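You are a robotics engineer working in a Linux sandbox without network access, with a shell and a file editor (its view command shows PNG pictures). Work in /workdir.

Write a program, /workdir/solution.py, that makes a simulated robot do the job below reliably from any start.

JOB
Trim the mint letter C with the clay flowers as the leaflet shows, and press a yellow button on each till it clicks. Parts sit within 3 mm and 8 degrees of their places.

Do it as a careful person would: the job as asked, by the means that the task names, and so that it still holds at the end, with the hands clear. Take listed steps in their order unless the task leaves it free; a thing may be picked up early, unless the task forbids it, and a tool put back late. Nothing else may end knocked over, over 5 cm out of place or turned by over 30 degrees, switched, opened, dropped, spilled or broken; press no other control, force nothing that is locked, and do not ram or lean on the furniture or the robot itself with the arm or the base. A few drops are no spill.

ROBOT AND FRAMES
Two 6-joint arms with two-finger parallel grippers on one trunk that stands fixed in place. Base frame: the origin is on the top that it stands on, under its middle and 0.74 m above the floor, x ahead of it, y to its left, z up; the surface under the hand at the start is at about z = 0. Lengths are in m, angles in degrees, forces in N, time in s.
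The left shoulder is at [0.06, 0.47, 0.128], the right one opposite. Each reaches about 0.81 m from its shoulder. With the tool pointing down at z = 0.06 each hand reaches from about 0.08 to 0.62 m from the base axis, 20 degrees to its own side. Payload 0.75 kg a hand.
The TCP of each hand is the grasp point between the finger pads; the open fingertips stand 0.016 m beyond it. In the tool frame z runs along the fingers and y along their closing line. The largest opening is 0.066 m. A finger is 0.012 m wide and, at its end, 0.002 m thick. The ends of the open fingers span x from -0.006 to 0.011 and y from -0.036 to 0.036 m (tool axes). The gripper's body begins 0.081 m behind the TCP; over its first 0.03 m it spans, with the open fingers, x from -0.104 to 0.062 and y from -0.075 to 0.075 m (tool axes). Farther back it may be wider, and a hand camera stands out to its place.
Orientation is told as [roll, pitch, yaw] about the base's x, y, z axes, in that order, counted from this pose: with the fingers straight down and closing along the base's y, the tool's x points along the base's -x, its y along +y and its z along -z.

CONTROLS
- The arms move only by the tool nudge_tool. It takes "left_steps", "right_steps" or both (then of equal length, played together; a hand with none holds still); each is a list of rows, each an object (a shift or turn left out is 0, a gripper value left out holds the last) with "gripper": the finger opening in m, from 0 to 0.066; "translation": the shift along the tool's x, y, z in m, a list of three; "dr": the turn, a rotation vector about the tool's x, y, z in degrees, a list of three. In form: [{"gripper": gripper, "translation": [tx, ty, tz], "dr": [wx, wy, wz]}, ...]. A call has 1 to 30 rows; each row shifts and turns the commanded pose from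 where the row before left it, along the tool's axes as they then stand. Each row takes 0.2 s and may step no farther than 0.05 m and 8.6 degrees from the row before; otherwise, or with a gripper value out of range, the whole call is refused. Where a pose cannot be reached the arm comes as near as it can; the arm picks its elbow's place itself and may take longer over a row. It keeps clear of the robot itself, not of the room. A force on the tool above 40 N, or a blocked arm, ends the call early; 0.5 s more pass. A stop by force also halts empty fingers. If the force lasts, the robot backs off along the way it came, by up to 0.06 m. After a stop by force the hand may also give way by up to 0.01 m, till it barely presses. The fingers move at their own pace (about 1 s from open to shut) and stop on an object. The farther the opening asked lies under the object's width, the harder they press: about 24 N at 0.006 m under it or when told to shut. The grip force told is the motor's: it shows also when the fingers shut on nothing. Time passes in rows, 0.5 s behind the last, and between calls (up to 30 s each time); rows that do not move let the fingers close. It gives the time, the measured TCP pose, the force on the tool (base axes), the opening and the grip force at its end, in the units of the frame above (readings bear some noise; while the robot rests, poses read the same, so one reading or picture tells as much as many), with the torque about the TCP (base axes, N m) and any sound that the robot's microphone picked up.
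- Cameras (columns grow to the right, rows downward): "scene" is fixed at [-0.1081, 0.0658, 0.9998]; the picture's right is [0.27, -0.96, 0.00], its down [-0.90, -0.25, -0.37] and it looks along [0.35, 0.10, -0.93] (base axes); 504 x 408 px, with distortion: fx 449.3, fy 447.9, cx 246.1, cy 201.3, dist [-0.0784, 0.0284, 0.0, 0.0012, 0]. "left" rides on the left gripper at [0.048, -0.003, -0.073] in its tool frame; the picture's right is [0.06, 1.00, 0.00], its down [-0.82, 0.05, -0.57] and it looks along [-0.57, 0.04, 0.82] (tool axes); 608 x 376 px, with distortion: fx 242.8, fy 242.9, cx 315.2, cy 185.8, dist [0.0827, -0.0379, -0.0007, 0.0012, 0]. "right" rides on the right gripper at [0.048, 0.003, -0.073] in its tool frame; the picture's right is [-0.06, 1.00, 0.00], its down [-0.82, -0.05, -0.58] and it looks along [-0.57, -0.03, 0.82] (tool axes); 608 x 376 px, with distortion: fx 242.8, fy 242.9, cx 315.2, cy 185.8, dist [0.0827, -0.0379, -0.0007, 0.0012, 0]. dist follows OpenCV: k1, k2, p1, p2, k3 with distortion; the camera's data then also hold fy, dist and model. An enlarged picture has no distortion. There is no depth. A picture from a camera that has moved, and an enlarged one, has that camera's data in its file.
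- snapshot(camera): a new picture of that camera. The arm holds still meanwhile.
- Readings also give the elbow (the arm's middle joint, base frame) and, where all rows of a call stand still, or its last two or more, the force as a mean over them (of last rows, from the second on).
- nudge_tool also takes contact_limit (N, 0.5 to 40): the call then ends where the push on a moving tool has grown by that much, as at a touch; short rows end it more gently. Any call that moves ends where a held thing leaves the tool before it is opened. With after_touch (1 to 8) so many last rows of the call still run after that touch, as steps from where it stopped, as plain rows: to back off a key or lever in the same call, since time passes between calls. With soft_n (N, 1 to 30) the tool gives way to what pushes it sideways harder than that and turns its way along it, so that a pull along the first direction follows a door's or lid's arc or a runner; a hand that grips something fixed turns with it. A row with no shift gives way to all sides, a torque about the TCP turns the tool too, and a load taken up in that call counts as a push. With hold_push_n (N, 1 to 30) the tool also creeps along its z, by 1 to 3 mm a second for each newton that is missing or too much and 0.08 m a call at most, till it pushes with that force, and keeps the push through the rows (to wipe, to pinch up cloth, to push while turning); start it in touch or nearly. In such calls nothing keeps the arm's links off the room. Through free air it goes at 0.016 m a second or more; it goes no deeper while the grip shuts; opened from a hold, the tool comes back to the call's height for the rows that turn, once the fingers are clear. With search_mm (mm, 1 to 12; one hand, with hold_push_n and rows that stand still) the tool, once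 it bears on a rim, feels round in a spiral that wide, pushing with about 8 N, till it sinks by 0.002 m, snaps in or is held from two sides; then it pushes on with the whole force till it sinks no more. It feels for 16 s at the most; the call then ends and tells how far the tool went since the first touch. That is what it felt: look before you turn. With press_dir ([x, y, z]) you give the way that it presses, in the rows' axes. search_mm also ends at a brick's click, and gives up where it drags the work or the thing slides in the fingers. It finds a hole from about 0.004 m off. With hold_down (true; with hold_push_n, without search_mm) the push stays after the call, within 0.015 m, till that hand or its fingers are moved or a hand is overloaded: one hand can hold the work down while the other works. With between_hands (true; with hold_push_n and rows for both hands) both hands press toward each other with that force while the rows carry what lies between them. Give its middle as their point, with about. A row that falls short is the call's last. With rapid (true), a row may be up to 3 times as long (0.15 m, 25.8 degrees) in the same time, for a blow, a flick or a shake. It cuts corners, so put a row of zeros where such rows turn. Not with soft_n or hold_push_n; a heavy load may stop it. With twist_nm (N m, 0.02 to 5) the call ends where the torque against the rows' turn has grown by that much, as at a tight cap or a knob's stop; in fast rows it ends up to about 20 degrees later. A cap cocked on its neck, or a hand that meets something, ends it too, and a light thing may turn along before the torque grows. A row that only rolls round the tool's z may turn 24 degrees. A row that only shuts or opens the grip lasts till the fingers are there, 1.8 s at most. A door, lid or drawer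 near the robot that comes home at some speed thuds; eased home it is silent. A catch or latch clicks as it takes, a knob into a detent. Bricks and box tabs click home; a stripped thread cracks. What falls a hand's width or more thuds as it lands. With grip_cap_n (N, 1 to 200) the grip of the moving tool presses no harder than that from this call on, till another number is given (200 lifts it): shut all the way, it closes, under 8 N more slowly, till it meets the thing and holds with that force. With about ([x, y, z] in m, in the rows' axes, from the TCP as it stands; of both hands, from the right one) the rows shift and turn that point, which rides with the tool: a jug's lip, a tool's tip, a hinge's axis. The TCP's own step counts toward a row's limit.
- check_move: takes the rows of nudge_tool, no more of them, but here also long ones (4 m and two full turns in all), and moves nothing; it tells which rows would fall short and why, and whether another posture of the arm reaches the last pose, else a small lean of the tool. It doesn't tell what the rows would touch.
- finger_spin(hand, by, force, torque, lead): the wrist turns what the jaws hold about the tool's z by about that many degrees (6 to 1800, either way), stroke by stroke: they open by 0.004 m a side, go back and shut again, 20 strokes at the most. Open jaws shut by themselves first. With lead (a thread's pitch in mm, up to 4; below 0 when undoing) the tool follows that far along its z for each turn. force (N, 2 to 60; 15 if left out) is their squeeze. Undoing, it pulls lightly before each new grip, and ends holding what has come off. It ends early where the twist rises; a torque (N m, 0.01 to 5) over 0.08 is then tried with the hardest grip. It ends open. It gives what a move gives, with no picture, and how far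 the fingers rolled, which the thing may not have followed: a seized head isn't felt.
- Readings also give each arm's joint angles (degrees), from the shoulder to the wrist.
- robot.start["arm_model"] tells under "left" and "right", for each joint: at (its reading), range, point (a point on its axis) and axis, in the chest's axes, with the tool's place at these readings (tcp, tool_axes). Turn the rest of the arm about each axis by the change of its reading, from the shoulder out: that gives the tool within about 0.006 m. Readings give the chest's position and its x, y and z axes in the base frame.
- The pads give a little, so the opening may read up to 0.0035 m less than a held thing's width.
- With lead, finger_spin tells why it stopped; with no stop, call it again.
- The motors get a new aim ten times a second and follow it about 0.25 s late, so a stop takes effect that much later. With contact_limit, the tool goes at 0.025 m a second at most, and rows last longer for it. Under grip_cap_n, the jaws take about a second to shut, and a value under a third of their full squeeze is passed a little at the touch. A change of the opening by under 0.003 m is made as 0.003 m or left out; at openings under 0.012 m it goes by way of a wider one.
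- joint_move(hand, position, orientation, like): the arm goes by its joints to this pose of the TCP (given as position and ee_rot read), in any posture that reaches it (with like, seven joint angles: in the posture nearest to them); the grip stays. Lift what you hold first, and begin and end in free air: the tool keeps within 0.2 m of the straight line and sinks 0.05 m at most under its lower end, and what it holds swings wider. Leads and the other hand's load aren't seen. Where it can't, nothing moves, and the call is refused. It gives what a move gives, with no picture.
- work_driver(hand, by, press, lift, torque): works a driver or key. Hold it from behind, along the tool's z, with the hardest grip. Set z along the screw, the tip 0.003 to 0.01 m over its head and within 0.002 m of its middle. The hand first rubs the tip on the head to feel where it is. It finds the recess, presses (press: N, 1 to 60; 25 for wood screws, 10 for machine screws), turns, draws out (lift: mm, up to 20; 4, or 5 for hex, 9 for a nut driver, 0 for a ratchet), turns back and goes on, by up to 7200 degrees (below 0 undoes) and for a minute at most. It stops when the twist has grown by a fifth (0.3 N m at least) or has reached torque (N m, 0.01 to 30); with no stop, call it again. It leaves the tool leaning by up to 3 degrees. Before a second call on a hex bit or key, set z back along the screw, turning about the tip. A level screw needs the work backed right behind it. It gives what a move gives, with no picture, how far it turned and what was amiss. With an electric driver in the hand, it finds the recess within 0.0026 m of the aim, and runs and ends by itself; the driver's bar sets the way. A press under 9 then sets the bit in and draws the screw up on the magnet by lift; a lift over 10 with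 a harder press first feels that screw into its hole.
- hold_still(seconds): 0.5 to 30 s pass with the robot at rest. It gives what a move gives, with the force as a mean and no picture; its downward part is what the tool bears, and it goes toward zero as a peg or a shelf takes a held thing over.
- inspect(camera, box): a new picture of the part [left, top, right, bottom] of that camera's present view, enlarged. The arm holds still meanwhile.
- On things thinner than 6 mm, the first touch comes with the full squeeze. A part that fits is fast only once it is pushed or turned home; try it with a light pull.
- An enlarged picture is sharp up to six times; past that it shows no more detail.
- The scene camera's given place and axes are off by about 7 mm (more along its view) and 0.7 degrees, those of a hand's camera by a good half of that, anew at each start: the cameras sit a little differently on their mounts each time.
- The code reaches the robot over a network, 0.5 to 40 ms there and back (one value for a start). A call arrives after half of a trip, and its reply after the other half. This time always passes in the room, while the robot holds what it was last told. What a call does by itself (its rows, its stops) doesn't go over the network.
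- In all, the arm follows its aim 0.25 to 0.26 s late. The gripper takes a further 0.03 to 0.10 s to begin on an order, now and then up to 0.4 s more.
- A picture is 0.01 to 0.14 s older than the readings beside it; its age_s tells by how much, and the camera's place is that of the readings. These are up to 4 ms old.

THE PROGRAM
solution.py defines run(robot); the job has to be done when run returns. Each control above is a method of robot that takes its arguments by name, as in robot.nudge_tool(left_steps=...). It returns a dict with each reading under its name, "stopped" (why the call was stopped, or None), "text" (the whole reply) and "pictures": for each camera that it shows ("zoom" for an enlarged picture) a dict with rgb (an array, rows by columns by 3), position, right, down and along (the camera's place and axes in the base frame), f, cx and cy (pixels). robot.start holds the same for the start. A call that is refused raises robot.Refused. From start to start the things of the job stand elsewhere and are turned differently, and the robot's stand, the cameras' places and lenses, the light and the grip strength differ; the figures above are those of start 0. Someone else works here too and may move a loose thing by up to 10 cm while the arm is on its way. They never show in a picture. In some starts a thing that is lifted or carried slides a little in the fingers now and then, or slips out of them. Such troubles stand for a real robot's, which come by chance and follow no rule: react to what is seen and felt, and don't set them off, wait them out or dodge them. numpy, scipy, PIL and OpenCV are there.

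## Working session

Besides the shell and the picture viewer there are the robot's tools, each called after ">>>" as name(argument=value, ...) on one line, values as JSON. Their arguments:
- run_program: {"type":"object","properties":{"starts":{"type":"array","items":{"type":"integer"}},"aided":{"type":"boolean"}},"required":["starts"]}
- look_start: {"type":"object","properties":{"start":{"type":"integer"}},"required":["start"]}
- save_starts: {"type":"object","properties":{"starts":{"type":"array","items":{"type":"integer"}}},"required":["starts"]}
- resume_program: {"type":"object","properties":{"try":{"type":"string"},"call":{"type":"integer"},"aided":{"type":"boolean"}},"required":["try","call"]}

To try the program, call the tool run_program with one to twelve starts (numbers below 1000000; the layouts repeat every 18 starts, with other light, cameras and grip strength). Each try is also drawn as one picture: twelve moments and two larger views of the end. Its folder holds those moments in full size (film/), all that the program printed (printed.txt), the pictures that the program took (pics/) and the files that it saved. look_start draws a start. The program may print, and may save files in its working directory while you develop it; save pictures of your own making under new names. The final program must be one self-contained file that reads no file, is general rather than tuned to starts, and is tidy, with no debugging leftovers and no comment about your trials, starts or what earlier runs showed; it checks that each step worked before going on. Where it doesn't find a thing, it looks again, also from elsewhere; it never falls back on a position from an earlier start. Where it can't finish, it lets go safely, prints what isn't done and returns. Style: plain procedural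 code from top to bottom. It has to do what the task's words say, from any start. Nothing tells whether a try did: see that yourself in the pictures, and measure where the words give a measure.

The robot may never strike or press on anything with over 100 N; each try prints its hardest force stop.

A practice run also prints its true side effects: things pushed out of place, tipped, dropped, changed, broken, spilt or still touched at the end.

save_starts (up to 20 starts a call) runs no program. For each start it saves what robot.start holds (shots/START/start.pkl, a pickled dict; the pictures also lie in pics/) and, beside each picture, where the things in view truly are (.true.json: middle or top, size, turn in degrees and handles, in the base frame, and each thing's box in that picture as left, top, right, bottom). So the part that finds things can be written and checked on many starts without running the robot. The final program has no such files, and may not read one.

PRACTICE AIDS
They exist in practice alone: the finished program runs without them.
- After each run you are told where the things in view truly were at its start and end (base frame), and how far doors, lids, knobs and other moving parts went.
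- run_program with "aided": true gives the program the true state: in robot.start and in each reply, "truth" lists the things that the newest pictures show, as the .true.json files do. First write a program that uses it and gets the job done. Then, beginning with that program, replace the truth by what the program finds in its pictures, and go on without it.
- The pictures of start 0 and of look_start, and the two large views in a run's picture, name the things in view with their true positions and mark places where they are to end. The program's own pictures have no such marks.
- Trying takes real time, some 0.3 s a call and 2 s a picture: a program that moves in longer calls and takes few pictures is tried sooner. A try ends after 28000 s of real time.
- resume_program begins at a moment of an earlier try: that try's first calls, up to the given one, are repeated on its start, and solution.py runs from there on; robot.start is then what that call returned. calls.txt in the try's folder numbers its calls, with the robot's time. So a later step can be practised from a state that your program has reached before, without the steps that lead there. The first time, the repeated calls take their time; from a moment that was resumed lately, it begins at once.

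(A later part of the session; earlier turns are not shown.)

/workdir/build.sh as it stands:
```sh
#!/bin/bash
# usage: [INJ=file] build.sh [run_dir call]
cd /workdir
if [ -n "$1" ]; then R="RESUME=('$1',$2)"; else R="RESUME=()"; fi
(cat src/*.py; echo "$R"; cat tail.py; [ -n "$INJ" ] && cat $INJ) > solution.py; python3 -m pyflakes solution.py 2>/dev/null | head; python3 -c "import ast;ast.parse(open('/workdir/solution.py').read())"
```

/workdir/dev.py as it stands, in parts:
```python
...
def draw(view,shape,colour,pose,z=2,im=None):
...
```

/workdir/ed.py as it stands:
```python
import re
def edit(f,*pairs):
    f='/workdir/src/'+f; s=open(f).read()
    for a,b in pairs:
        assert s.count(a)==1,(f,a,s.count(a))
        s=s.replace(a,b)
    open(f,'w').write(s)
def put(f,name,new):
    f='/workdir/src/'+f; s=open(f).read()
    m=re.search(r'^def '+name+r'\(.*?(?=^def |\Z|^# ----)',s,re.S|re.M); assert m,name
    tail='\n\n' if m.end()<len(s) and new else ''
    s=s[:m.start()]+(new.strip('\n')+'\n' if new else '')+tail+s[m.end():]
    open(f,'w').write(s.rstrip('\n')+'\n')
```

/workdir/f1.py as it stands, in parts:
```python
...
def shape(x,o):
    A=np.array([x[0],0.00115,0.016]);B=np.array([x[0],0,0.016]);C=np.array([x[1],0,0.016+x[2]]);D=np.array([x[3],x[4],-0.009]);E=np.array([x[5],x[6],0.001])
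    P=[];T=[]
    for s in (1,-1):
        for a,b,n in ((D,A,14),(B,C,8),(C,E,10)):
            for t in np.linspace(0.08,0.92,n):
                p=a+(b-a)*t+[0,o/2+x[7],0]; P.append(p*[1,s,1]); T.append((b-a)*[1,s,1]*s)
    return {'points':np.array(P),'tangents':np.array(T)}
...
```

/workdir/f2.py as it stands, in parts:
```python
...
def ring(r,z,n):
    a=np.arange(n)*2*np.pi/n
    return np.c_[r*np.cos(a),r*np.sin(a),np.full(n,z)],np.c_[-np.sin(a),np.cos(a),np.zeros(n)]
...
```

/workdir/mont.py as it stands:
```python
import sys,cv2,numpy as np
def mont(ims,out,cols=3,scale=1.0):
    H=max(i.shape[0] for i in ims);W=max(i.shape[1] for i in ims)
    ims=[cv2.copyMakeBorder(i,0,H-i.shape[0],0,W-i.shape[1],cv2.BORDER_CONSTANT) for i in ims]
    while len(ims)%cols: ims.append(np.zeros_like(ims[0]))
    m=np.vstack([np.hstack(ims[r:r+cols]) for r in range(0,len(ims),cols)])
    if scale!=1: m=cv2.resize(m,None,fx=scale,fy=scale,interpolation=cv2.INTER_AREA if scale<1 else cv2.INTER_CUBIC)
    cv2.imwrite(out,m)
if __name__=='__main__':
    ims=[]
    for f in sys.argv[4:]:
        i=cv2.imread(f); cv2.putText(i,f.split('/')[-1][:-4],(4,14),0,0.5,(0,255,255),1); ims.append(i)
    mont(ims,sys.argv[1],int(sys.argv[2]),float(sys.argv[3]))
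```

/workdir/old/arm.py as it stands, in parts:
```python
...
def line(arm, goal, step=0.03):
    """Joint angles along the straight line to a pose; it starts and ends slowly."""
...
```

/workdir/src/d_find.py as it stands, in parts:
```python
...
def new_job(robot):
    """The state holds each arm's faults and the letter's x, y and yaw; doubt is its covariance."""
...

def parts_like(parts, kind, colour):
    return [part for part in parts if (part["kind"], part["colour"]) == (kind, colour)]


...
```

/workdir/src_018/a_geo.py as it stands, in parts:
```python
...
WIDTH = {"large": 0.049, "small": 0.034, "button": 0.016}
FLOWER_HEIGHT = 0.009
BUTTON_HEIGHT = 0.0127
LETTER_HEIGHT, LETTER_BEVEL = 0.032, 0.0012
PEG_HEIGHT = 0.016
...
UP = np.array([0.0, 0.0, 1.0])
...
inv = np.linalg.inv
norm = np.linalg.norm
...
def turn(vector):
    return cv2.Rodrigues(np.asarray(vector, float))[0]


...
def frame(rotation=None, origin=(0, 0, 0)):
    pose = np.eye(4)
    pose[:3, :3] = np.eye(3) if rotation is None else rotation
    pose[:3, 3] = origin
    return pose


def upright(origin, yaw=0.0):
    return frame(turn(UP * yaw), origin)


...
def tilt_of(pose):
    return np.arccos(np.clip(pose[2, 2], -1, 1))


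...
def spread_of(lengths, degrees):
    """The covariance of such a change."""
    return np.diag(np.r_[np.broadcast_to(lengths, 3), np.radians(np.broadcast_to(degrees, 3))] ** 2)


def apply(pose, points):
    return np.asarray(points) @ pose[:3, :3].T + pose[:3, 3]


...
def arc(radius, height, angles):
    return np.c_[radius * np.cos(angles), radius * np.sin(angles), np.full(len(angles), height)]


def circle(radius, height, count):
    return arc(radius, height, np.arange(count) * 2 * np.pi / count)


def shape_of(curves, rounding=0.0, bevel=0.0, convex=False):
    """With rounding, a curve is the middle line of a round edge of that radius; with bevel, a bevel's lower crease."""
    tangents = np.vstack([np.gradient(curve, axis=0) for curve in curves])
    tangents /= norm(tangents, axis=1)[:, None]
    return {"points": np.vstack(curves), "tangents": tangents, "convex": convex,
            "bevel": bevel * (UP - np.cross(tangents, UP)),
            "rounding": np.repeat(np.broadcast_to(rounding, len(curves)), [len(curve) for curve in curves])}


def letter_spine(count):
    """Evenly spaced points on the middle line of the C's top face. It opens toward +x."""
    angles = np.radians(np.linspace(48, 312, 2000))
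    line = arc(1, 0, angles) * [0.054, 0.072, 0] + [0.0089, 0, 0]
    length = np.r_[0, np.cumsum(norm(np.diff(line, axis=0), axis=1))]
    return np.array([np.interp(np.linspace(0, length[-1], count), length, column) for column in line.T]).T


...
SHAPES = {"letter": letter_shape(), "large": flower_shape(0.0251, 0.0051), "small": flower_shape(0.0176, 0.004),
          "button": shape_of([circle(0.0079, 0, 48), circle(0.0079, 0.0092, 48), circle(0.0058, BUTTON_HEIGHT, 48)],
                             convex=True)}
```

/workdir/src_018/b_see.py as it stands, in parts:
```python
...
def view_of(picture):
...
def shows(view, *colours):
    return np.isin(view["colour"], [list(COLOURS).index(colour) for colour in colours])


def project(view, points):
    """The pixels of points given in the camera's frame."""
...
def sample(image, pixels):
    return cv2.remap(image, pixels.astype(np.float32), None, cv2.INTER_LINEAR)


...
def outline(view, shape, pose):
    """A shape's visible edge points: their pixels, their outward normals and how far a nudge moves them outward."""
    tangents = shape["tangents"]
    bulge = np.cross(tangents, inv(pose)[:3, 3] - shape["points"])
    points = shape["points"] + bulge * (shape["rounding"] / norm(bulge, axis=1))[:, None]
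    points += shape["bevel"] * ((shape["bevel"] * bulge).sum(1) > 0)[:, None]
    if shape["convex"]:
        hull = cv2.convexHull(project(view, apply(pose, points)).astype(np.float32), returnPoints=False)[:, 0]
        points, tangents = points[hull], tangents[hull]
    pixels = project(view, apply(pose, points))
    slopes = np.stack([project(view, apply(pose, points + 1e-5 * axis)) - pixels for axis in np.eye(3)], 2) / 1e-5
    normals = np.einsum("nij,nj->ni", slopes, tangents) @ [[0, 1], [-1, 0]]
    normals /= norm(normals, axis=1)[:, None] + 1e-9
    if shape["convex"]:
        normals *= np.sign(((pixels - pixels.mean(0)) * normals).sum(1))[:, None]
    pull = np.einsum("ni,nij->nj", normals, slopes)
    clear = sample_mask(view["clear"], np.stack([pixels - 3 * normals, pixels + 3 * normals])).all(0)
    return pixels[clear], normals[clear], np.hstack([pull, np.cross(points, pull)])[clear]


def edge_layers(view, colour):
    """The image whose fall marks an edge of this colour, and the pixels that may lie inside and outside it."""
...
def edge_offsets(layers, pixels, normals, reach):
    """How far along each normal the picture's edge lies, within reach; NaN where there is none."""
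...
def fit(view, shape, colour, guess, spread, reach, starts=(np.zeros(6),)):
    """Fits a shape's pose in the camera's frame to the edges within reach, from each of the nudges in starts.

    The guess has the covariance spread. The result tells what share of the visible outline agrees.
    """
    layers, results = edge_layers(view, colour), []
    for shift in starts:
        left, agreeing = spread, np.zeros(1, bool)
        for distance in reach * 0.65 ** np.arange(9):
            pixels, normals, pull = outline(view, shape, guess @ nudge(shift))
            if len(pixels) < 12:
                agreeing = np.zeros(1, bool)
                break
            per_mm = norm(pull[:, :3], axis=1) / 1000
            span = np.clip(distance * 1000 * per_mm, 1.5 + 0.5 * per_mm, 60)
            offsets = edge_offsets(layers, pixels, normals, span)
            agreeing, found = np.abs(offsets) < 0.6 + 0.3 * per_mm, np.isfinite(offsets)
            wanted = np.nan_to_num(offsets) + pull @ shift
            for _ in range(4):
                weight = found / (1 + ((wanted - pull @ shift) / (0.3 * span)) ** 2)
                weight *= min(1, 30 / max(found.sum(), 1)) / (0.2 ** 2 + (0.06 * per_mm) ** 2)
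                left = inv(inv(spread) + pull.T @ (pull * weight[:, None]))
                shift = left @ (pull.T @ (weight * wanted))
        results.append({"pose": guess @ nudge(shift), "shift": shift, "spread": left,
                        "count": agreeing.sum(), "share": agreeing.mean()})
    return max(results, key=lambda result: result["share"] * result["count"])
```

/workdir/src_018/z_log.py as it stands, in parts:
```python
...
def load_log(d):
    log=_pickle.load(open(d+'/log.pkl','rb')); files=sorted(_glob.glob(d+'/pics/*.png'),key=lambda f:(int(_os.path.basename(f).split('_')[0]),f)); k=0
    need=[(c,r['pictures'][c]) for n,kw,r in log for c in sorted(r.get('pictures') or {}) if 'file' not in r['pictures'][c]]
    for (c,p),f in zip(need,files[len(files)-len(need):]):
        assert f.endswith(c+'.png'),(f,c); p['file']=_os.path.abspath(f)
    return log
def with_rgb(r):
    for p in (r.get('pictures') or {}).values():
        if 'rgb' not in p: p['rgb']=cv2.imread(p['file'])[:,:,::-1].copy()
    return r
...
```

View /workdir/v/a.png

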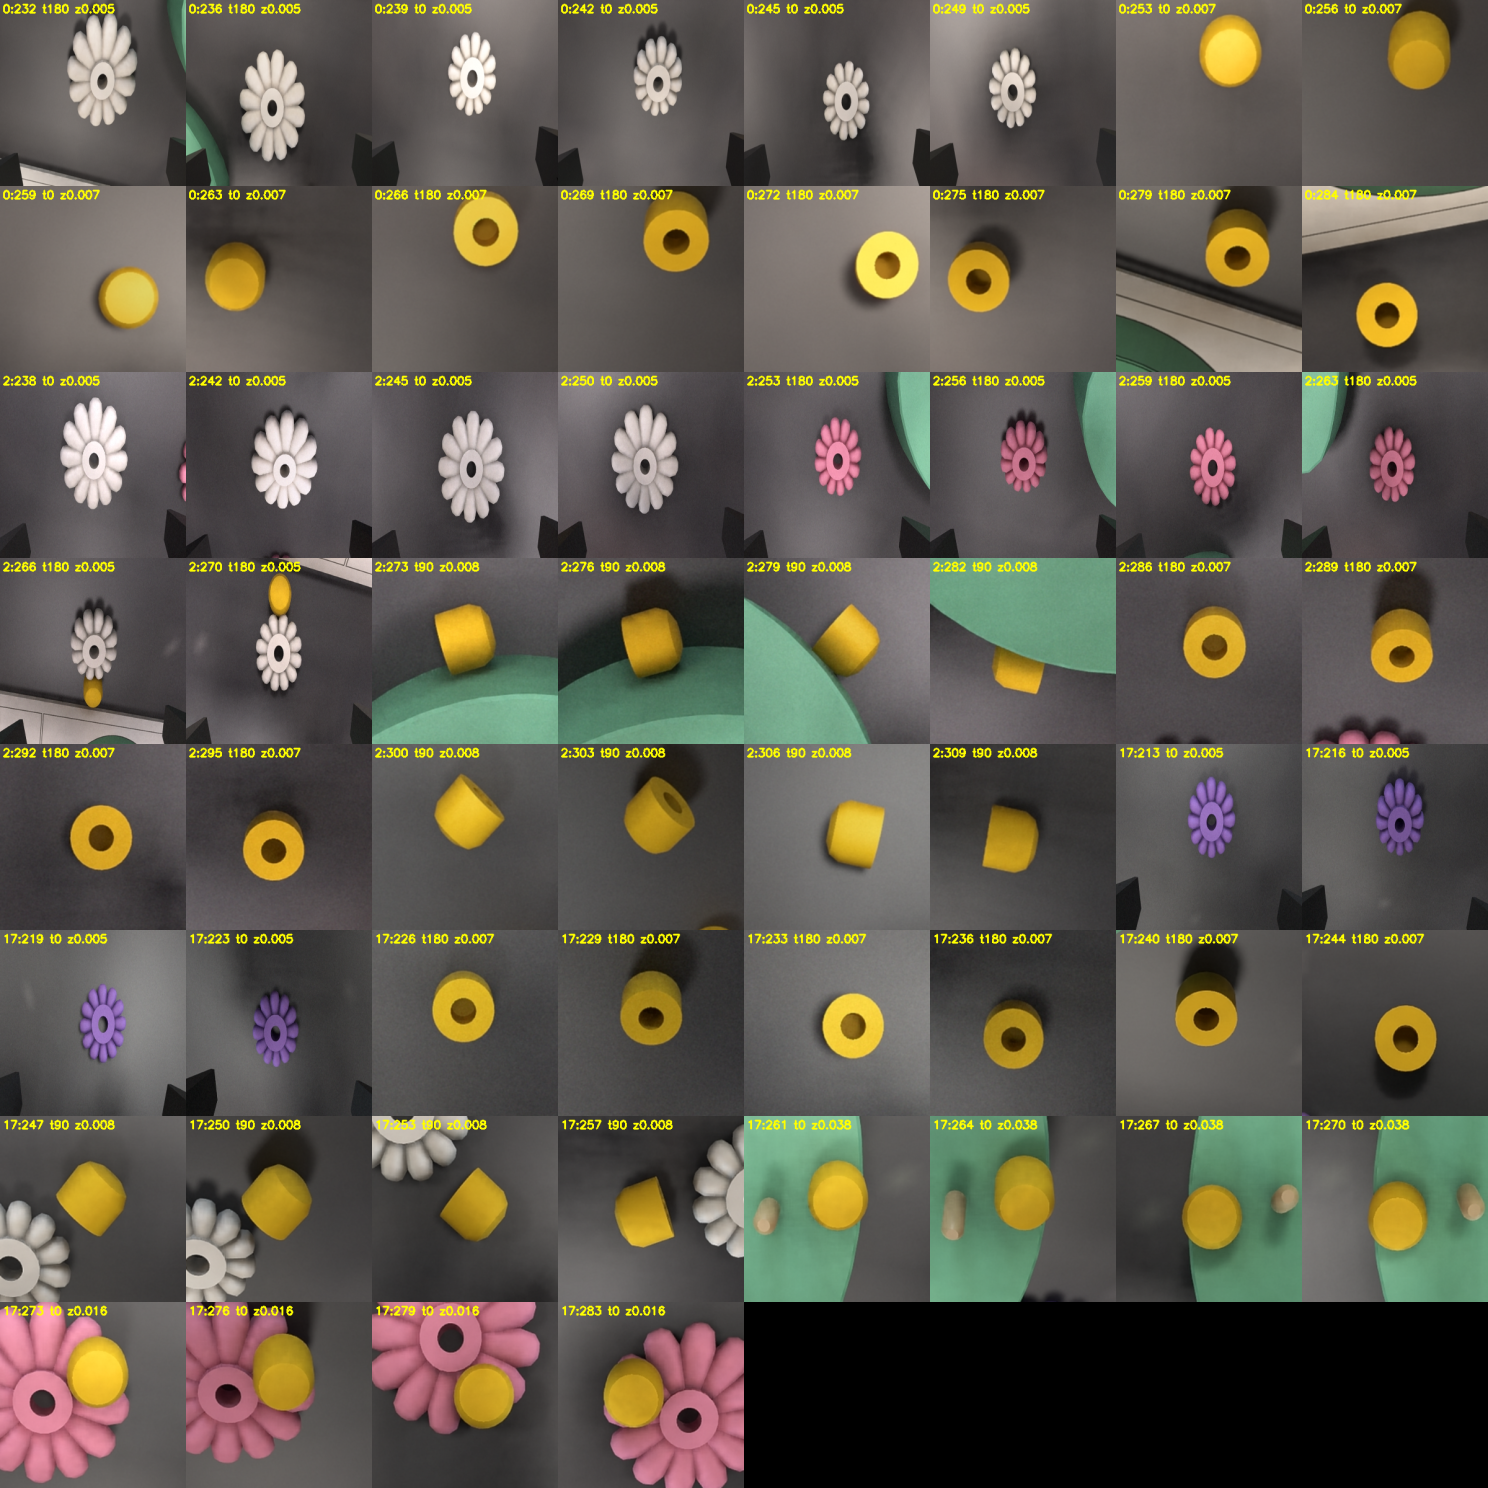

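```bash
cd /workdir; cat dev.py | head -40; cat > e2.py <<'E'
from ed import *
edit('a_geo.py',
('''FLOWER_HEIGHT = 0.009
BUTTON_HEIGHT = 0.0127
''','''FLOWER_HEIGHT, BUTTON_HEIGHT = 0.009, 0.0127
MIDDLE = {"large": FLOWER_HEIGHT / 2, "small": FLOWER_HEIGHT / 2, "button": BUTTON_HEIGHT / 2}
'''))
s=open('src/d_find.py').read()
s=s.replace('''def parts_like(''','''def hole_agrees(view, pose):
    """Whether a button at this pose before the camera shows its hole as it should: 1 if so, -1 if not, else 0."""
    facing = pose[:3, 2] @ pose[:3, 3] / norm(pose[:3, 3])
    rings = np.stack([circle(radius, BUTTON_HEIGHT * (facing < 0), 24) for radius in (0.0018, 0.0047)])
    inner, outer = np.median(sample(view["rgb"][..., 0].copy(), project(view, apply(pose, rings))), 1)
    dark = inner < 0.85 * outer
    return 0 if abs(facing) < 0.3 else (1 if dark else -1) if facing > 0 else -int(dark)


def study_part(view, part):
    """The part with the pose in which its outline suits an enlarged picture; None if there is no such pose."""
    kind, camera, options = part["kind"], camera_of(view), []
    tilts, yaws = ((0, 180, 90, 45, 135), [0]) if kind == "button" else ((0, 25, 50), [0, 15])
    for tilt in tilts:
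        for way in arc(np.radians(tilt), 0, np.arange(8 if tilt % 180 else 1) * np.pi / 4):
            for yaw in np.radians(yaws):
                guess = frame(turn(way), part["place"] + UP * MIDDLE[kind]) @ upright(-UP * MIDDLE[kind], yaw)
                found = fit(view, SHAPES[kind], part["colour"], inv(camera) @ guess,
                            spread_of(0.015, [15, 15, 15] if tilt % 180 else [5, 5, 15]), 0.005)
                score = found["share"] + 0.06 * (tilt == 0) + 0.2 * (kind == "button" and hole_agrees(view, found["pose"]))
                if found["share"] > 0.6 and found["count"] > 25 and -0.008 < (camera @ found["pose"])[2, 3] < 0.07:
                    options.append((score, camera @ found["pose"], tilt, found["share"]))
    return sorted(options, key=lambda option: -option[0])


def parts_like(''')
open('src/d_find.py','w').write(s)
E
python3 e2.py; ./build.sh; cat > w3.py <<'E'
import pickle,cv2,numpy as np,time
exec(open('/workdir/dev.py').read())
QUIET=True
for d in ('019_start0','019_start2','019_start17'):
    log=load_log('runs/'+d); job=new_job(type('R',(),{'start':with_rgb(log[0][2])}))
    for s in pickle.load(open(f'runs/{d}/notes.pkl','rb')):
        t=s['truth']; v=view_of(with_rgb(log[s['n']][2])['pictures']['zoom']); log[s['n']][2]['pictures']['zoom'].pop('rgb')
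        camera_of=lambda v,st=None:s['camera']
        c=np.array(t['centre'])
        cols=['yellow'] if s['kind']=='button' else ['white','pink','purple']
        def sc(col):
            m=shows(v,col)&(v['rgb'].max(2)>(150 if col=='white' else 60)); h,w=m.shape; m[:,:w//4]=0; m[:,3*w//4:]=0; return m
        col=max(cols,key=lambda c:sc(c).sum()); ys,xs=np.nonzero(sc(col)); px=np.array([np.median(xs),np.median(ys)])
        ray=s['camera'][:3,:3]@np.r_[(px-v['centre'])/v['focus'],1]; eye=s['camera'][:3,3]; h=0.032 if c[2]>0.03 else 0
        p=eye+ray*(h+0.005-eye[2])/ray[2]; p[2]=h
        t0=time.time(); o=study_part(v,dict(kind=s['kind'],colour=col,place=p))
        out=[];
        for sc_,pose,tilt,share in o:
            if all(pose[:3,2]@q[:3,2]<0.95 for q in out) and len(out)<3:
                out.append(pose); 
                if len(out)==1: print(f"{d[9:]}:{s['n']} {s['kind'][0]} t{t['tilt']} z{c[2]*1e3:.0f} {time.time()-t0:.1f}s",end='')
                print(f" | {sc_:.2f} {share:.2f} t{np.degrees(tilt_of(pose)):.0f} z{apply(pose,UP*MIDDLE[s['kind']])[2]*1e3:.1f}",end='')
        print('' if o else f"{d[9:]}:{s['n']} {col} none")
E
timeout 500 python3 w3.py
```

```text
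import json,pickle,glob,sys,types,os
for _f in sorted(glob.glob('/workdir/src/[a-z]_*.py')): exec(compile(open(_f).read(),_f,'exec'))
from scipy.optimize import least_squares
from mont import mont
np.set_printoptions(suppress=True,linewidth=200,precision=2)
def loadpic(f):
    p=json.load(open(f[:-4]+'.json')); p['rgb']=cv2.imread(f)[:,:,::-1].copy(); return p
def draw(view,shape,colour,pose,z=2,im=None):
    if im is None: im=cv2.resize(view['rgb'][:,:,::-1].astype(np.uint8),None,fx=z,fy=z,interpolation=cv2.INTER_CUBIC)
    px,n,pull=outline(view,shape,pose)
    if len(px)==0: return im
    sc=norm(pull[:,:3],axis=1)*1e-3
    off=edge_offsets(edge_layers(view,colour),px,n,1.5+0.5*sc)
    for p,o,s in zip(px,off,sc):
        cv2.circle(im,tuple(np.round(((p+0.5)*z-0.5)*8).astype(int)),8,(255,0,0) if abs(o)<0.6+0.3*s else (0,0,255),-1,cv2.LINE_AA,3)
    return im
def Replay(d,upto=10**9): return Rec(None,d.split('/')[-1],upto)
0:232 l t180 z5 0.7s | 1.04 0.98 t1 z4.6
0:236 l t180 z5 0.6s | 1.06 1.00 t0 z5.5
0:239 s t0 z5 0.6s | 1.06 1.00 t1 z5.5
0:242 s t0 z5 0.6s | 1.05 0.99 t3 z6.1 | 0.61 0.61 t46 z0.8
0:245 s t0 z5 0.5s | 1.06 1.00 t0 z5.8
0:249 white none
0:253 b t0 z7 0.4s | 1.06 1.00 t1 z7.4 | 0.86 0.86 t22 z7.3 | 0.80 1.00 t179 z3.9
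0:256 b t0 z7 0.4s | 1.06 1.00 t4 z6.5 | 0.98 0.98 t67 z2.9 | 0.87 0.87 t70 z-2.2
0:259 b t0 z7 0.4s | 1.06 1.00 t0 z7.5 | 0.80 1.00 t180 z4.0 | 0.72 0.92 t150 z-13.3
0:263 b t0 z7 0.4s | 1.06 1.00 t1 z7.9 | 0.98 0.98 t47 z-0.6 | 0.80 1.00 t179 z4.6
0:266 b t180 z7 0.4s | 1.20 1.00 t180 z9.9 | 1.01 0.81 t138 z-3.5 | 0.90 0.90 t46 z0.8
0:269 b t180 z7 0.4s | 1.20 1.00 t180 z8.5 | 1.00 1.00 t76 z6.1 | 0.86 1.00 t1 z12.1
0:272 b t180 z7 0.4s | 1.20 1.00 t177 z11.6 | 1.12 0.92 t141 z-5.0 | 1.08 0.88 t151 z-5.5
0:275 b t180 z7 0.4s | 1.16 0.96 t180 z8.7 | 1.06 0.86 t143 z6.8 | 1.02 0.82 t145 z-8.4
0:279 b t180 z7 0.4s | 1.20 1.00 t178 z8.1 | 1.00 1.00 t78 z5.7 | 0.86 1.00 t2 z11.6
0:284 b t180 z7 0.4s | 1.20 1.00 t178 z11.7 | 1.08 0.88 t145 z-5.9 | 1.07 0.87 t145 z-6.0
2:238 l t0 z5 0.5s | 1.06 1.00 t1 z5.8
2:242 l t0 z5 0.6s | 1.06 1.00 t1 z5.2
2:245 l t0 z5 0.6s | 1.06 1.00 t1 z5.4
2:250 l t0 z5 0.5s | 1.06 1.00 t1 z5.6
2:253 s t180 z5 0.5s | 1.06 1.00 t2 z4.9
2:256 s t180 z5 0.5s | 1.06 1.00 t3 z5.4
2:259 s t180 z5 0.5s | 1.06 1.00 t0 z4.9
2:263 s t180 z5 0.5s | 1.06 1.00 t2 z5.0
2:266 white none
2:270 s t180 z5 0.5s | 1.02 0.96 t0 z5.1
2:273 b t90 z8 0.5s | 0.54 0.74 t155 z-7.0 | 0.43 0.63 t126 z2.1 | 0.42 0.62 t119 z-8.7
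2:276 b t90 z8 0.4s | 0.87 0.87 t87 z7.3 | 0.85 0.85 t32 z-1.7 | 0.68 0.62 t12 z-0.5
2:279 yellow none
2:282 yellow none
2:286 b t180 z7 0.4s | 1.20 1.00 t179 z10.4 | 1.10 0.90 t141 z7.3 | 1.02 0.82 t159 z10.5
2:289 b t180 z7 0.4s | 1.20 1.00 t178 z9.9 | 1.00 1.00 t83 z8.1 | 0.87 0.87 t74 z7.1
2:292 b t180 z7 0.4s | 1.20 1.00 t180 z11.2 | 1.07 0.87 t145 z-6.2 | 1.07 0.87 t145 z-6.0
2:295 b t180 z7 0.4s | 1.18 0.98 t170 z5.7 | 0.90 0.90 t45 z8.8 | 0.82 0.96 t0 z13.1
2:300 b t90 z8 0.4s | 1.00 1.00 t91 z5.2 | 0.65 0.65 t92 z3.6
2:303 b t90 z8 0.4s | 0.71 0.71 t52 z4.4 | 0.58 0.78 t168 z8.1
2:306 b t90 z8 0.5s | 0.83 0.83 t87 z7.4
2:309 b t90 z8 0.5s | 0.54 0.74 t165 z-9.6
17:213 s t0 z5 0.5s | 1.06 1.00 t1 z4.2
17:216 s t0 z5 0.5s | 1.06 1.00 t2 z3.8
17:219 s t0 z5 0.5s | 1.06 1.00 t1 z3.0
17:223 s t0 z5 0.5s | 1.06 1.00 t1 z5.1
17:226 b t180 z7 0.4s | 1.20 1.00 t180 z8.7 | 1.14 0.94 t149 z7.9 | 0.98 0.98 t60 z0.4
17:229 b t180 z7 0.4s | 1.20 1.00 t180 z7.8 | 1.00 1.00 t81 z6.0 | 0.88 0.88 t73 z4.3
17:233 b t180 z7 0.4s | 1.20 1.00 t179 z9.5 | 1.08 0.88 t148 z-8.0 | 1.08 0.88 t143 z-7.9
17:236 b t180 z7 0.4s | 1.18 0.98 t179 z9.0 | 0.94 0.94 t61 z2.4 | 0.84 0.98 t0 z12.2
17:240 b t180 z7 0.4s | 1.02 0.82 t180 z8.5 | 0.83 0.83 t71 z4.6 | 0.81 0.81 t9 z7.9
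17:244 b t180 z7 0.4s | 1.20 1.00 t179 z10.2 | 1.07 0.87 t144 z-7.5 | 1.07 0.87 t142 z-7.4
17:247 b t90 z8 0.4s | 1.00 1.00 t88 z7.4 | 0.83 0.83 t58 z-2.0 | 0.68 0.68 t27 z3.1
17:250 b t90 z8 0.4s | 1.00 1.00 t91 z7.7 | 0.87 0.87 t91 z4.8 | 0.87 0.87 t49 z4.5
17:253 b t90 z8 0.4s | 0.49 0.69 t150 z-11.2
17:257 yellow none
17:261 b t0 z38 0.6s | 1.06 1.00 t1 z39.5 | 0.94 0.94 t50 z27.3 | 0.80 1.00 t179 z36.0
17:264 b t0 z38 0.5s | 1.06 1.00 t3 z38.0 | 1.00 1.00 t64 z36.3 | 0.88 0.88 t71 z30.2
17:267 b t0 z38 0.6s | 1.06 1.00 t0 z40.0 | 0.80 1.00 t180 z36.5 | 0.68 0.88 t143 z18.0
17:270 b t0 z38 0.6s | 1.06 1.00 t0 z39.4 | 0.96 0.96 t56 z27.8 | 0.80 1.00 t180 z35.9
17:273 b t0 z16 0.5s | 1.06 1.00 t1 z18.4 | 0.94 0.94 t53 z3.4 | 0.85 0.85 t55 z0.5
17:276 b t0 z16 0.6s | 1.06 1.00 t4 z16.6 | 1.00 1.00 t65 z14.0 | 0.80 1.00 t177 z15.1
17:279 b t0 z16 0.5s | 1.06 1.00 t1 z17.9 | 0.80 1.00 t179 z14.4 | 0.68 0.88 t149 z-4.0
17:283 b t0 z16 0.6s | 1.06 1.00 t1 z18.6 | 0.96 0.96 t46 z9.2 | 0.80 1.00 t179 z15.1
```

```bash
cd /workdir; cat > e3.py <<'E'
from ed import *
edit('a_geo.py',
('''def shape_of(''','''def resampled(line, count):
    """Evenly spaced points along a line."""
    length = np.r_[0, np.cumsum(norm(np.diff(line, axis=0), axis=1))]
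    return np.array([np.interp(np.linspace(0, length[-1], count), length, column) for column in line.T]).T


def shape_of('''))
put('a_geo.py','letter_spine','''
def letter_spine(count):
    """Evenly spaced points on the middle line of the C's top face. It opens toward +x."""
    return resampled(arc(1, 0, np.radians(np.linspace(48, 312, 2000))) * [0.054, 0.072, 0] + [0.0089, 0, 0], count)
''')
edit('b_see.py',
('''        points, tangents = points[hull], tangents[hull]
''','''        ring = resampled(points[np.r_[hull, hull[0]]], 4 * 56 + 1)
        points, tangents = ring[2::4], ring[1::4] - ring[3::4]
'''),
('''    if shape["convex"]:
        normals *= np.sign(((pixels - pixels.mean(0)) * normals).sum(1))[:, None]
''',''),
('normals /= norm(normals, axis=1)[:, None] + 1e-9','normals /= norm(normals, axis=1)[:, None] + 1e-12'))
E
python3 e3.py; cat > w4.py <<'E'
exec(open('/workdir/dev.py').read())
QUIET=True
ims=[]; D=[]
for d in ('019_start0','019_start2','019_start17'):
    log=load_log('runs/'+d)
    for s in pickle.load(open(f'runs/{d}/notes.pkl','rb')):
        t=s['truth']
        if s['kind']!='button': continue
        v=view_of(with_rgb(log[s['n']][2])['pictures']['zoom']); log[s['n']][2]['pictures']['zoom'].pop('rgb')
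        camera_of=lambda v,st=None:s['camera']
        c=np.array(t['centre']); m=shows(v,'yellow')&(v['rgb'].max(2)>60); h,w=m.shape; m[:,:w//4]=0; m[:,3*w//4:]=0
        ys,xs=np.nonzero(m); px=np.array([np.median(xs),np.median(ys)])
        ray=s['camera'][:3,:3]@np.r_[(px-v['centre'])/v['focus'],1]; eye=s['camera'][:3,3]; h=0.032 if c[2]>0.03 else 0
        p=eye+ray*(h+0.005-eye[2])/ray[2]; p[2]=h
        o=study_part(v,dict(kind='button',colour='yellow',place=p))
        if o:
            pose=o[0][1]; print(f"{d[9:]}:{s['n']} t{t['tilt']} z{c[2]*1e3:.0f} | {o[0][0]:.2f} t{np.degrees(tilt_of(pose)):.0f} z{apply(pose,UP*MIDDLE['button'])[2]*1e3:.1f}",end=';  ')
            if t['tilt']==90 or len(D)%7==0:
                im=draw(v,SHAPES['button'],'yellow',inv(s['camera'])@pose,3); x,y=(px*3).astype(int); ims.append(cv2.getRectSubPix(im,(380,380),(float(x),float(y))))
            D.append(1)
        else: print(d,s['n'],'none',end=';  ')
mont(ims[:16],'v/a.png',4,1)
E
timeout 500 python3 w4.py
```

```text
0:253 t0 z7 | 1.06 t1 z7.7;  0:256 t0 z7 | 1.06 t3 z7.3;  0:259 t0 z7 | 1.06 t0 z7.7;  0:263 t0 z7 | 1.06 t1 z8.3;  0:266 t180 z7 | 1.20 t180 z10.2;  0:269 t180 z7 | 1.20 t178 z8.1;  0:272 t180 z7 | 1.20 t177 z12.0;  0:275 t180 z7 | 1.16 t180 z8.6;  0:279 t180 z7 | 1.16 t179 z7.8;  0:284 t180 z7 | 1.20 t178 z11.8;  2:273 t90 z8 | 0.60 t118 z-6.6;  2:276 t90 z8 | 0.83 t7 z3.3;  2:279 t90 z8 | 0.98 t96 z7.7;  019_start2 282 none;  2:286 t180 z7 | 1.20 t179 z10.7;  2:289 t180 z7 | 1.20 t180 z9.8;  2:292 t180 z7 | 1.20 t180 z11.4;  2:295 t180 z7 | 1.16 t180 z9.8;  019_start2 300 none;  019_start2 303 none;  019_start2 306 none;  2:309 t90 z8 | 0.62 t86 z3.2;  17:226 t180 z7 | 1.20 t179 z9.0;  17:229 t180 z7 | 1.20 t180 z7.9;  17:233 t180 z7 | 1.20 t180 z9.7;  17:236 t180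 z7 | 1.20 t180 z8.9;  17:240 t180 z7 | 1.04 t179 z8.2;  17:244 t180 z7 | 1.20 t179 z10.4;  17:247 t90 z8 | 0.95 t89 z8.8;  17:250 t90 z8 | 0.68 t48 z11.8;  17:253 t90 z8 | 0.44 t147 z-11.5;  17:257 t90 z8 | 0.62 t136 z-12.3;  17:261 t0 z38 | 1.06 t1 z39.9;  17:264 t0 z38 | 1.06 t2 z38.6;  17:267 t0 z38 | 1.06 t1 z40.2;  17:270 t0 z38 | 1.06 t0 z39.7;  17:273 t0 z16 | 1.06 t1 z18.6;  17:276 t0 z16 | 1.06 t3 z17.5;  17:279 t0 z16 | 1.06 t0 z18.1;  17:283 t0 z16 | 1.06 t1 z18.9;  
```

View /workdir/v/a.png

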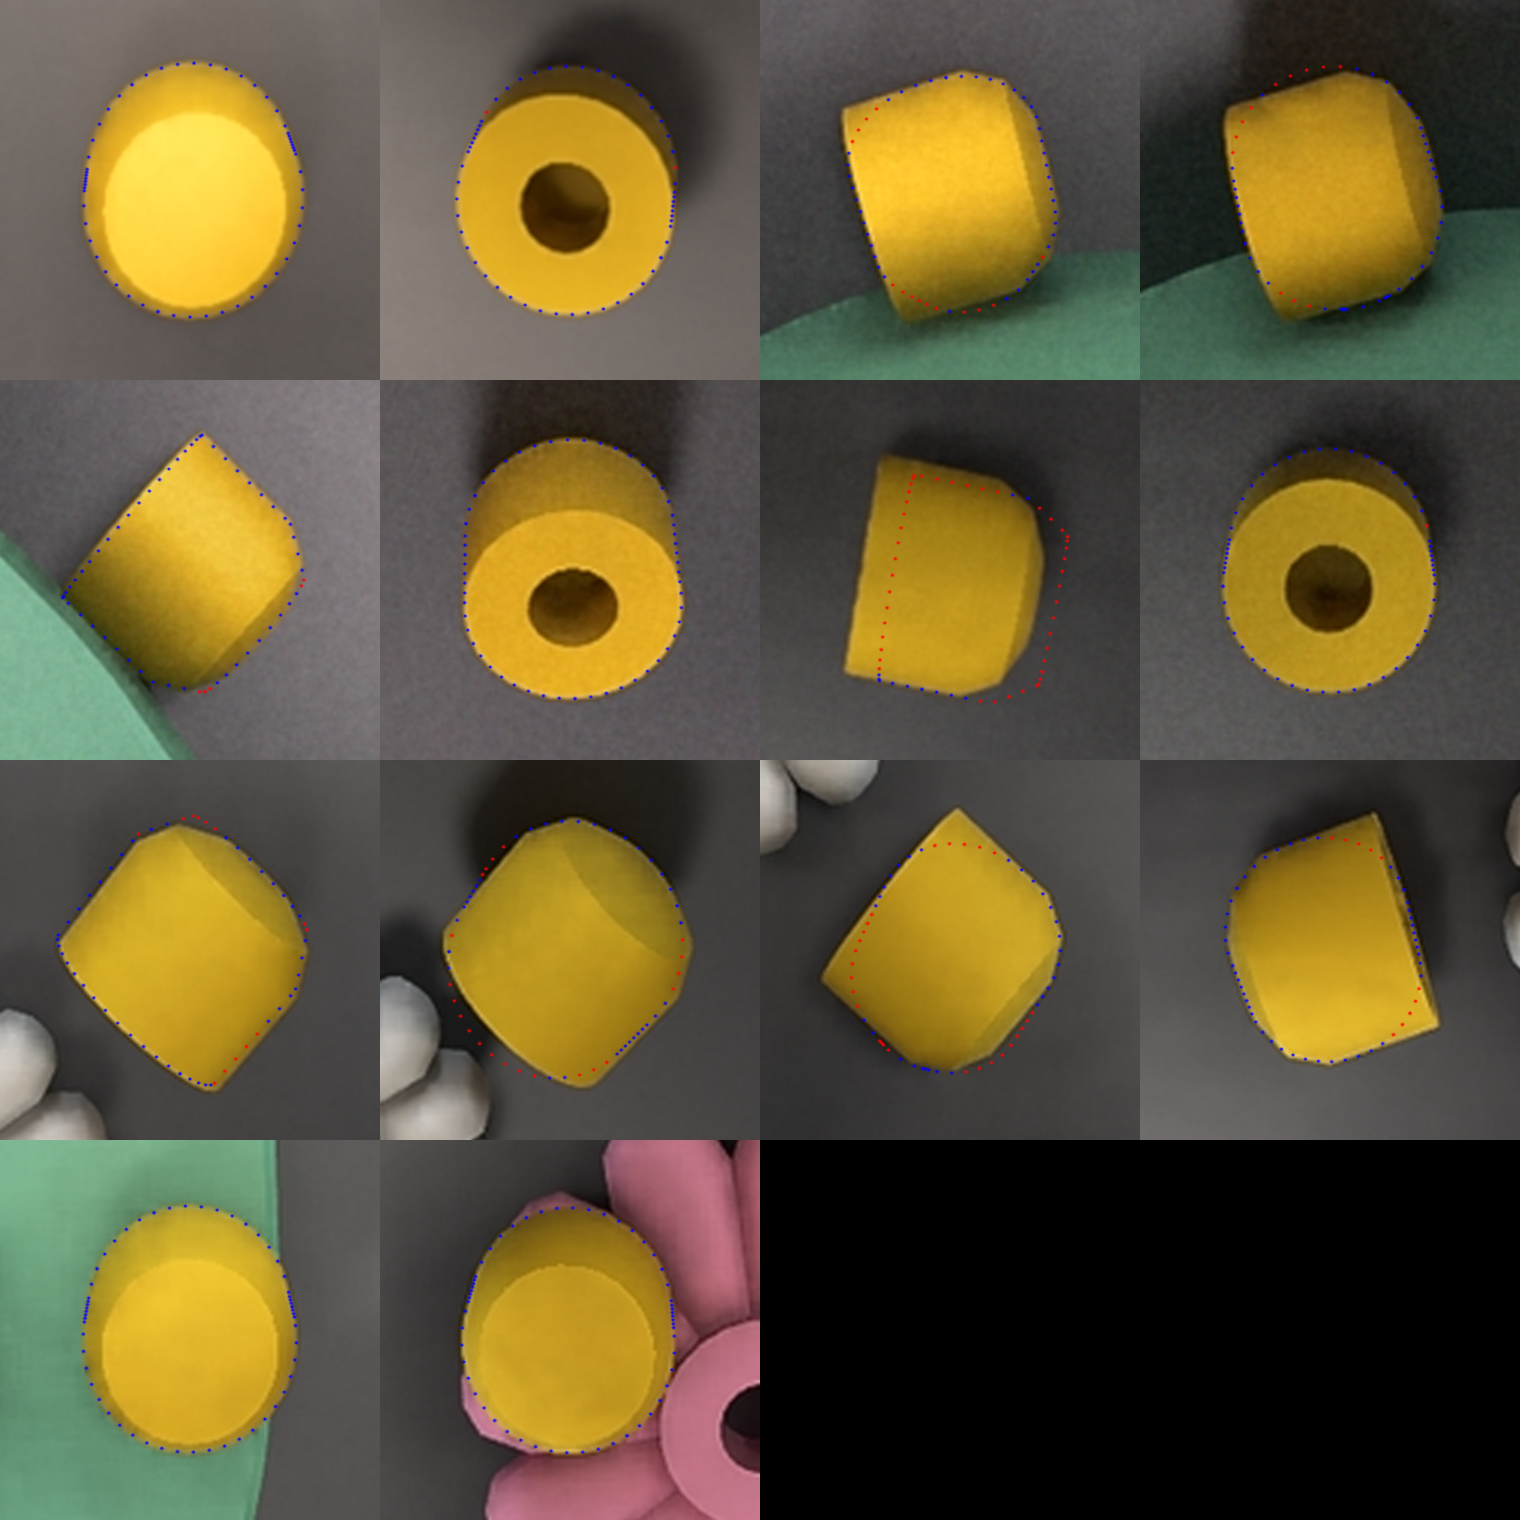

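```bash
cd /workdir; cat > e4.py <<'E'
from ed import *
edit('b_see.py',
('''            per_mm = norm(pull[:, :3], axis=1) / 1000
''','''            pull[:, :3] = pull[:, :3] @ turn(shift[3:]).T
            per_mm = norm(pull[:, :3], axis=1) / 1000
'''))
E
python3 e4.py; cat > w5.py <<'E'
exec(open('/workdir/dev.py').read())
QUIET=True
D=[]
for d in ('019_start0','019_start2','019_start17'):
    log=load_log('runs/'+d)
    for s in pickle.load(open(f'runs/{d}/notes.pkl','rb')):
        t=s['truth']
        if s['kind']!='button': continue
        v=view_of(with_rgb(log[s['n']][2])['pictures']['zoom']); log[s['n']][2]['pictures']['zoom'].pop('rgb')
        camera_of=lambda v,st=None:s['camera']
        c=np.array(t['centre']); m=shows(v,'yellow')&(v['rgb'].max(2)>60); h,w=m.shape; m[:,:w//4]=0; m[:,3*w//4:]=0
        ys,xs=np.nonzero(m); px=np.array([np.median(xs),np.median(ys)])
        ray=s['camera'][:3,:3]@np.r_[(px-v['centre'])/v['focus'],1]; eye=s['camera'][:3,3]; h=0.032 if c[2]>0.03 else 0
        p=eye+ray*(h+0.005-eye[2])/ray[2]; p[2]=h
        o=study_part(v,dict(kind='button',colour='yellow',place=p))
        if not o: print(d,s['n'],'none'); continue
        pose=o[0][1]; print(f"{d[9:]}:{s['n']} t{t['tilt']} z{c[2]*1e3:.0f} | {o[0][0]:.2f} t{np.degrees(tilt_of(pose)):.0f} z{apply(pose,UP*MIDDLE['button'])[2]*1e3:.1f}",end=';  ')
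        if abs(np.degrees(tilt_of(pose))-t['tilt'])<12 and o[0][3]>0.85:
            P=inv(s['camera'])@pose; px_,n,pull=outline(v,SHAPES['button'],P); off=edge_offsets(edge_layers(v,'yellow'),px_,n,np.full(len(n),6.)); ok=np.isfinite(off)
            base={0:0.0,38:0.032,16:0.009}.get(round(c[2]*1e3),0.0)
            D.append(dict(E=(px_+n*off[:,None])[ok],N=n[ok],v={k:v[k] for k in('focus','centre','dist')},cam=s['camera'],pose=pose,tilt=t['tilt'],base=base))
pickle.dump(D,open('btn.pkl','wb'))
def prof(p): return np.vstack([circle(p[0],0,72),circle(p[1],p[2],72),circle(p[3],p[4],72)])*1e-3
def res(x):
    p=x[:5]; pts=prof(p); out=[]
    for k,dd in enumerate(D):
        a=x[5+3*k:8+3*k]; ax=dd['pose'][:3,2]; yaw=np.arctan2(ax[1],ax[0])+a[2]
        R=turn(UP*yaw)@turn([0,np.radians(dd['tilt']),0]); q=pts@R.T; mid=apply(dd['pose'],UP*0.0063)
        q=q-R@(UP*0.0063)*[1,1,0]+[mid[0]+a[0]*1e-3,mid[1]+a[1]*1e-3,dd['base']-q[:,2].min()]
        pix=project(dd['v'],apply(inv(dd['cam']),q)); h=cv2.convexHull(pix.astype(np.float32),returnPoints=False)[:,0]; H=pix[h]; T=np.roll(H,-1,0)-H; Nn=T@[[0,-1],[1,0]]; Nn/=norm(Nn,axis=1)[:,None]+1e-12
        Nn*=np.sign(((H-H.mean(0))*Nn).sum(1))[:,None]
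        out.append((dd['E']@Nn.T-(H*Nn).sum(1)).max(1)); out.append([a[2]*0.1])
    return np.concatenate(out)
x=np.r_[8.0,7.95,9.3,6.5,12.5,np.zeros(3*len(D))]
r=least_squares(res,x,loss='soft_l1',f_scale=0.4,max_nfev=15,diff_step=None)
print('\n',len(D),r.x[:5],np.median(np.abs(r.fun)))
E
timeout 570 python3 w5.py
```

```text
0:253 t0 z7 | 1.06 t1 z7.7;  0:256 t0 z7 | 1.06 t2 z7.4;  0:259 t0 z7 | 1.06 t0 z7.7;  0:263 t0 z7 | 1.06 t1 z8.3;  0:266 t180 z7 | 1.20 t180 z10.1;  0:269 t180 z7 | 1.20 t179 z8.3;  0:272 t180 z7 | 1.20 t177 z11.9;  0:275 t180 z7 | 1.16 t180 z8.9;  0:279 t180 z7 | 1.16 t179 z8.0;  0:284 t180 z7 | 1.20 t178 z11.8;  2:273 t90 z8 | 1.00 t105 z8.8;  2:276 t90 z8 | 0.93 t89 z9.9;  2:279 t90 z8 | 0.88 t83 z8.9;  019_start2 282 none
2:286 t180 z7 | 1.20 t180 z10.3;  2:289 t180 z7 | 1.20 t179 z9.9;  2:292 t180 z7 | 1.20 t180 z11.4;  2:295 t180 z7 | 1.16 t180 z9.8;  2:300 t90 z8 | 0.90 t13 z-0.1;  2:303 t90 z8 | 1.00 t55 z10.3;  2:306 t90 z8 | 0.95 t101 z7.3;  2:309 t90 z8 | 0.91 t94 z8.9;  17:226 t180 z7 | 1.20 t179 z9.0;  17:229 t180 z7 | 1.20 t179 z7.9;  17:233 t180 z7 | 1.20 t180 z9.7;  17:236 t180 z7 | 1.20 t180 z8.9;  17:240 t180 z7 | 1.04 t179 z8.2;  17:244 t180 z7 | 1.20 t179 z10.4;  17:247 t90 z8 | 0.95 t113 z6.1;  17:250 t90 z8 | 1.00 t93 z9.1;  17:253 t90 z8 | 0.82 t88 z9.0;  17:257 t90 z8 | 0.84 t90 z10.1;  17:261 t0 z38 | 1.06 t1 z39.9;  17:264 t0 z38 | 1.06 t2 z38.6;  17:267 t0 z38 | 1.06 t1 z40.3;  17:270 t0 z38 | 1.06 t0 z39.7;  17:273 t0 z16 | 1.06 t1 z18.6;  17:276 t0 z16 | 1.06 t3 z17.4;  17:279 t0 z16 | 1.06 t0 z18.1;  17:283 t0 z16 | 1.06 t1 z18.9;  
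 32 [ 8.07  7.94  9.34  4.66 13.25] 0.19621415741295323
```

```bash
cd /workdir; cat > w6.py <<'E'
exec(open('/workdir/dev.py').read())
D=pickle.load(open('btn.pkl','rb')); print([d['tilt'] for d in D])
def prof(p): return np.vstack([circle(p[0],0,48),circle(p[1],p[2],48),circle(p[3],p[4],48),circle(3.5,p[5],48)])*1e-3
def one(p,dd,a):
    pts=prof(p); ax=dd['pose'][:3,2]; yaw=np.arctan2(ax[1],ax[0])+a[2]*0.02
    R=turn(UP*yaw)@turn([0,np.radians(dd['tilt']),0]); q=pts@R.T; mid=apply(dd['pose'],UP*0.0063)
    q=q-R@(UP*0.0063)*[1,1,0]+[mid[0]+a[0]*1e-3,mid[1]+a[1]*1e-3,dd['base']-q[:,2].min()+a[3]*1e-3]
    pix=project(dd['v'],apply(inv(dd['cam']),q))
    return np.r_[(dd['E']*dd['N']).sum(1)-(dd['N']@pix.T).max(1),a[2]*0.1,a[3]*0.7]
def res(x): return np.concatenate([one(x[:6],dd,x[6+4*k:10+4*k])*(2 if dd['tilt']==90 else 1) for k,dd in enumerate(D)])
x=np.r_[8.0,7.95,9.3,6.5,11.9,12.7,np.zeros(4*len(D))]
r=least_squares(res,x,loss='soft_l1',f_scale=0.4,max_nfev=40)
print(r.x[:6],np.median(np.abs(r.fun)),r.x[9::4])
E
timeout 570 python3 w6.py
```

```text
[0, 0, 0, 0, 180, 180, 180, 180, 180, 180, 90, 90, 180, 180, 180, 180, 90, 90, 180, 180, 180, 180, 180, 90, 0, 0, 0, 0, 0, 0, 0, 0]
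[ 8.01  7.98  9.23  6.55 11.77 13.35] 0.1064913362949369 [-1.06 -0.15 -0.4  -0.47  1.14 -0.11  0.96 -0.08 -0.78  2.34  0.3  -1.8   1.44  1.19  2.06  0.81 -2.02 -0.78  0.06 -0.58  0.5   0.05  1.05 -0.12 -0.95 -0.87 -0.07 -0.49  0.91  0.98  0.45  0.87]
```

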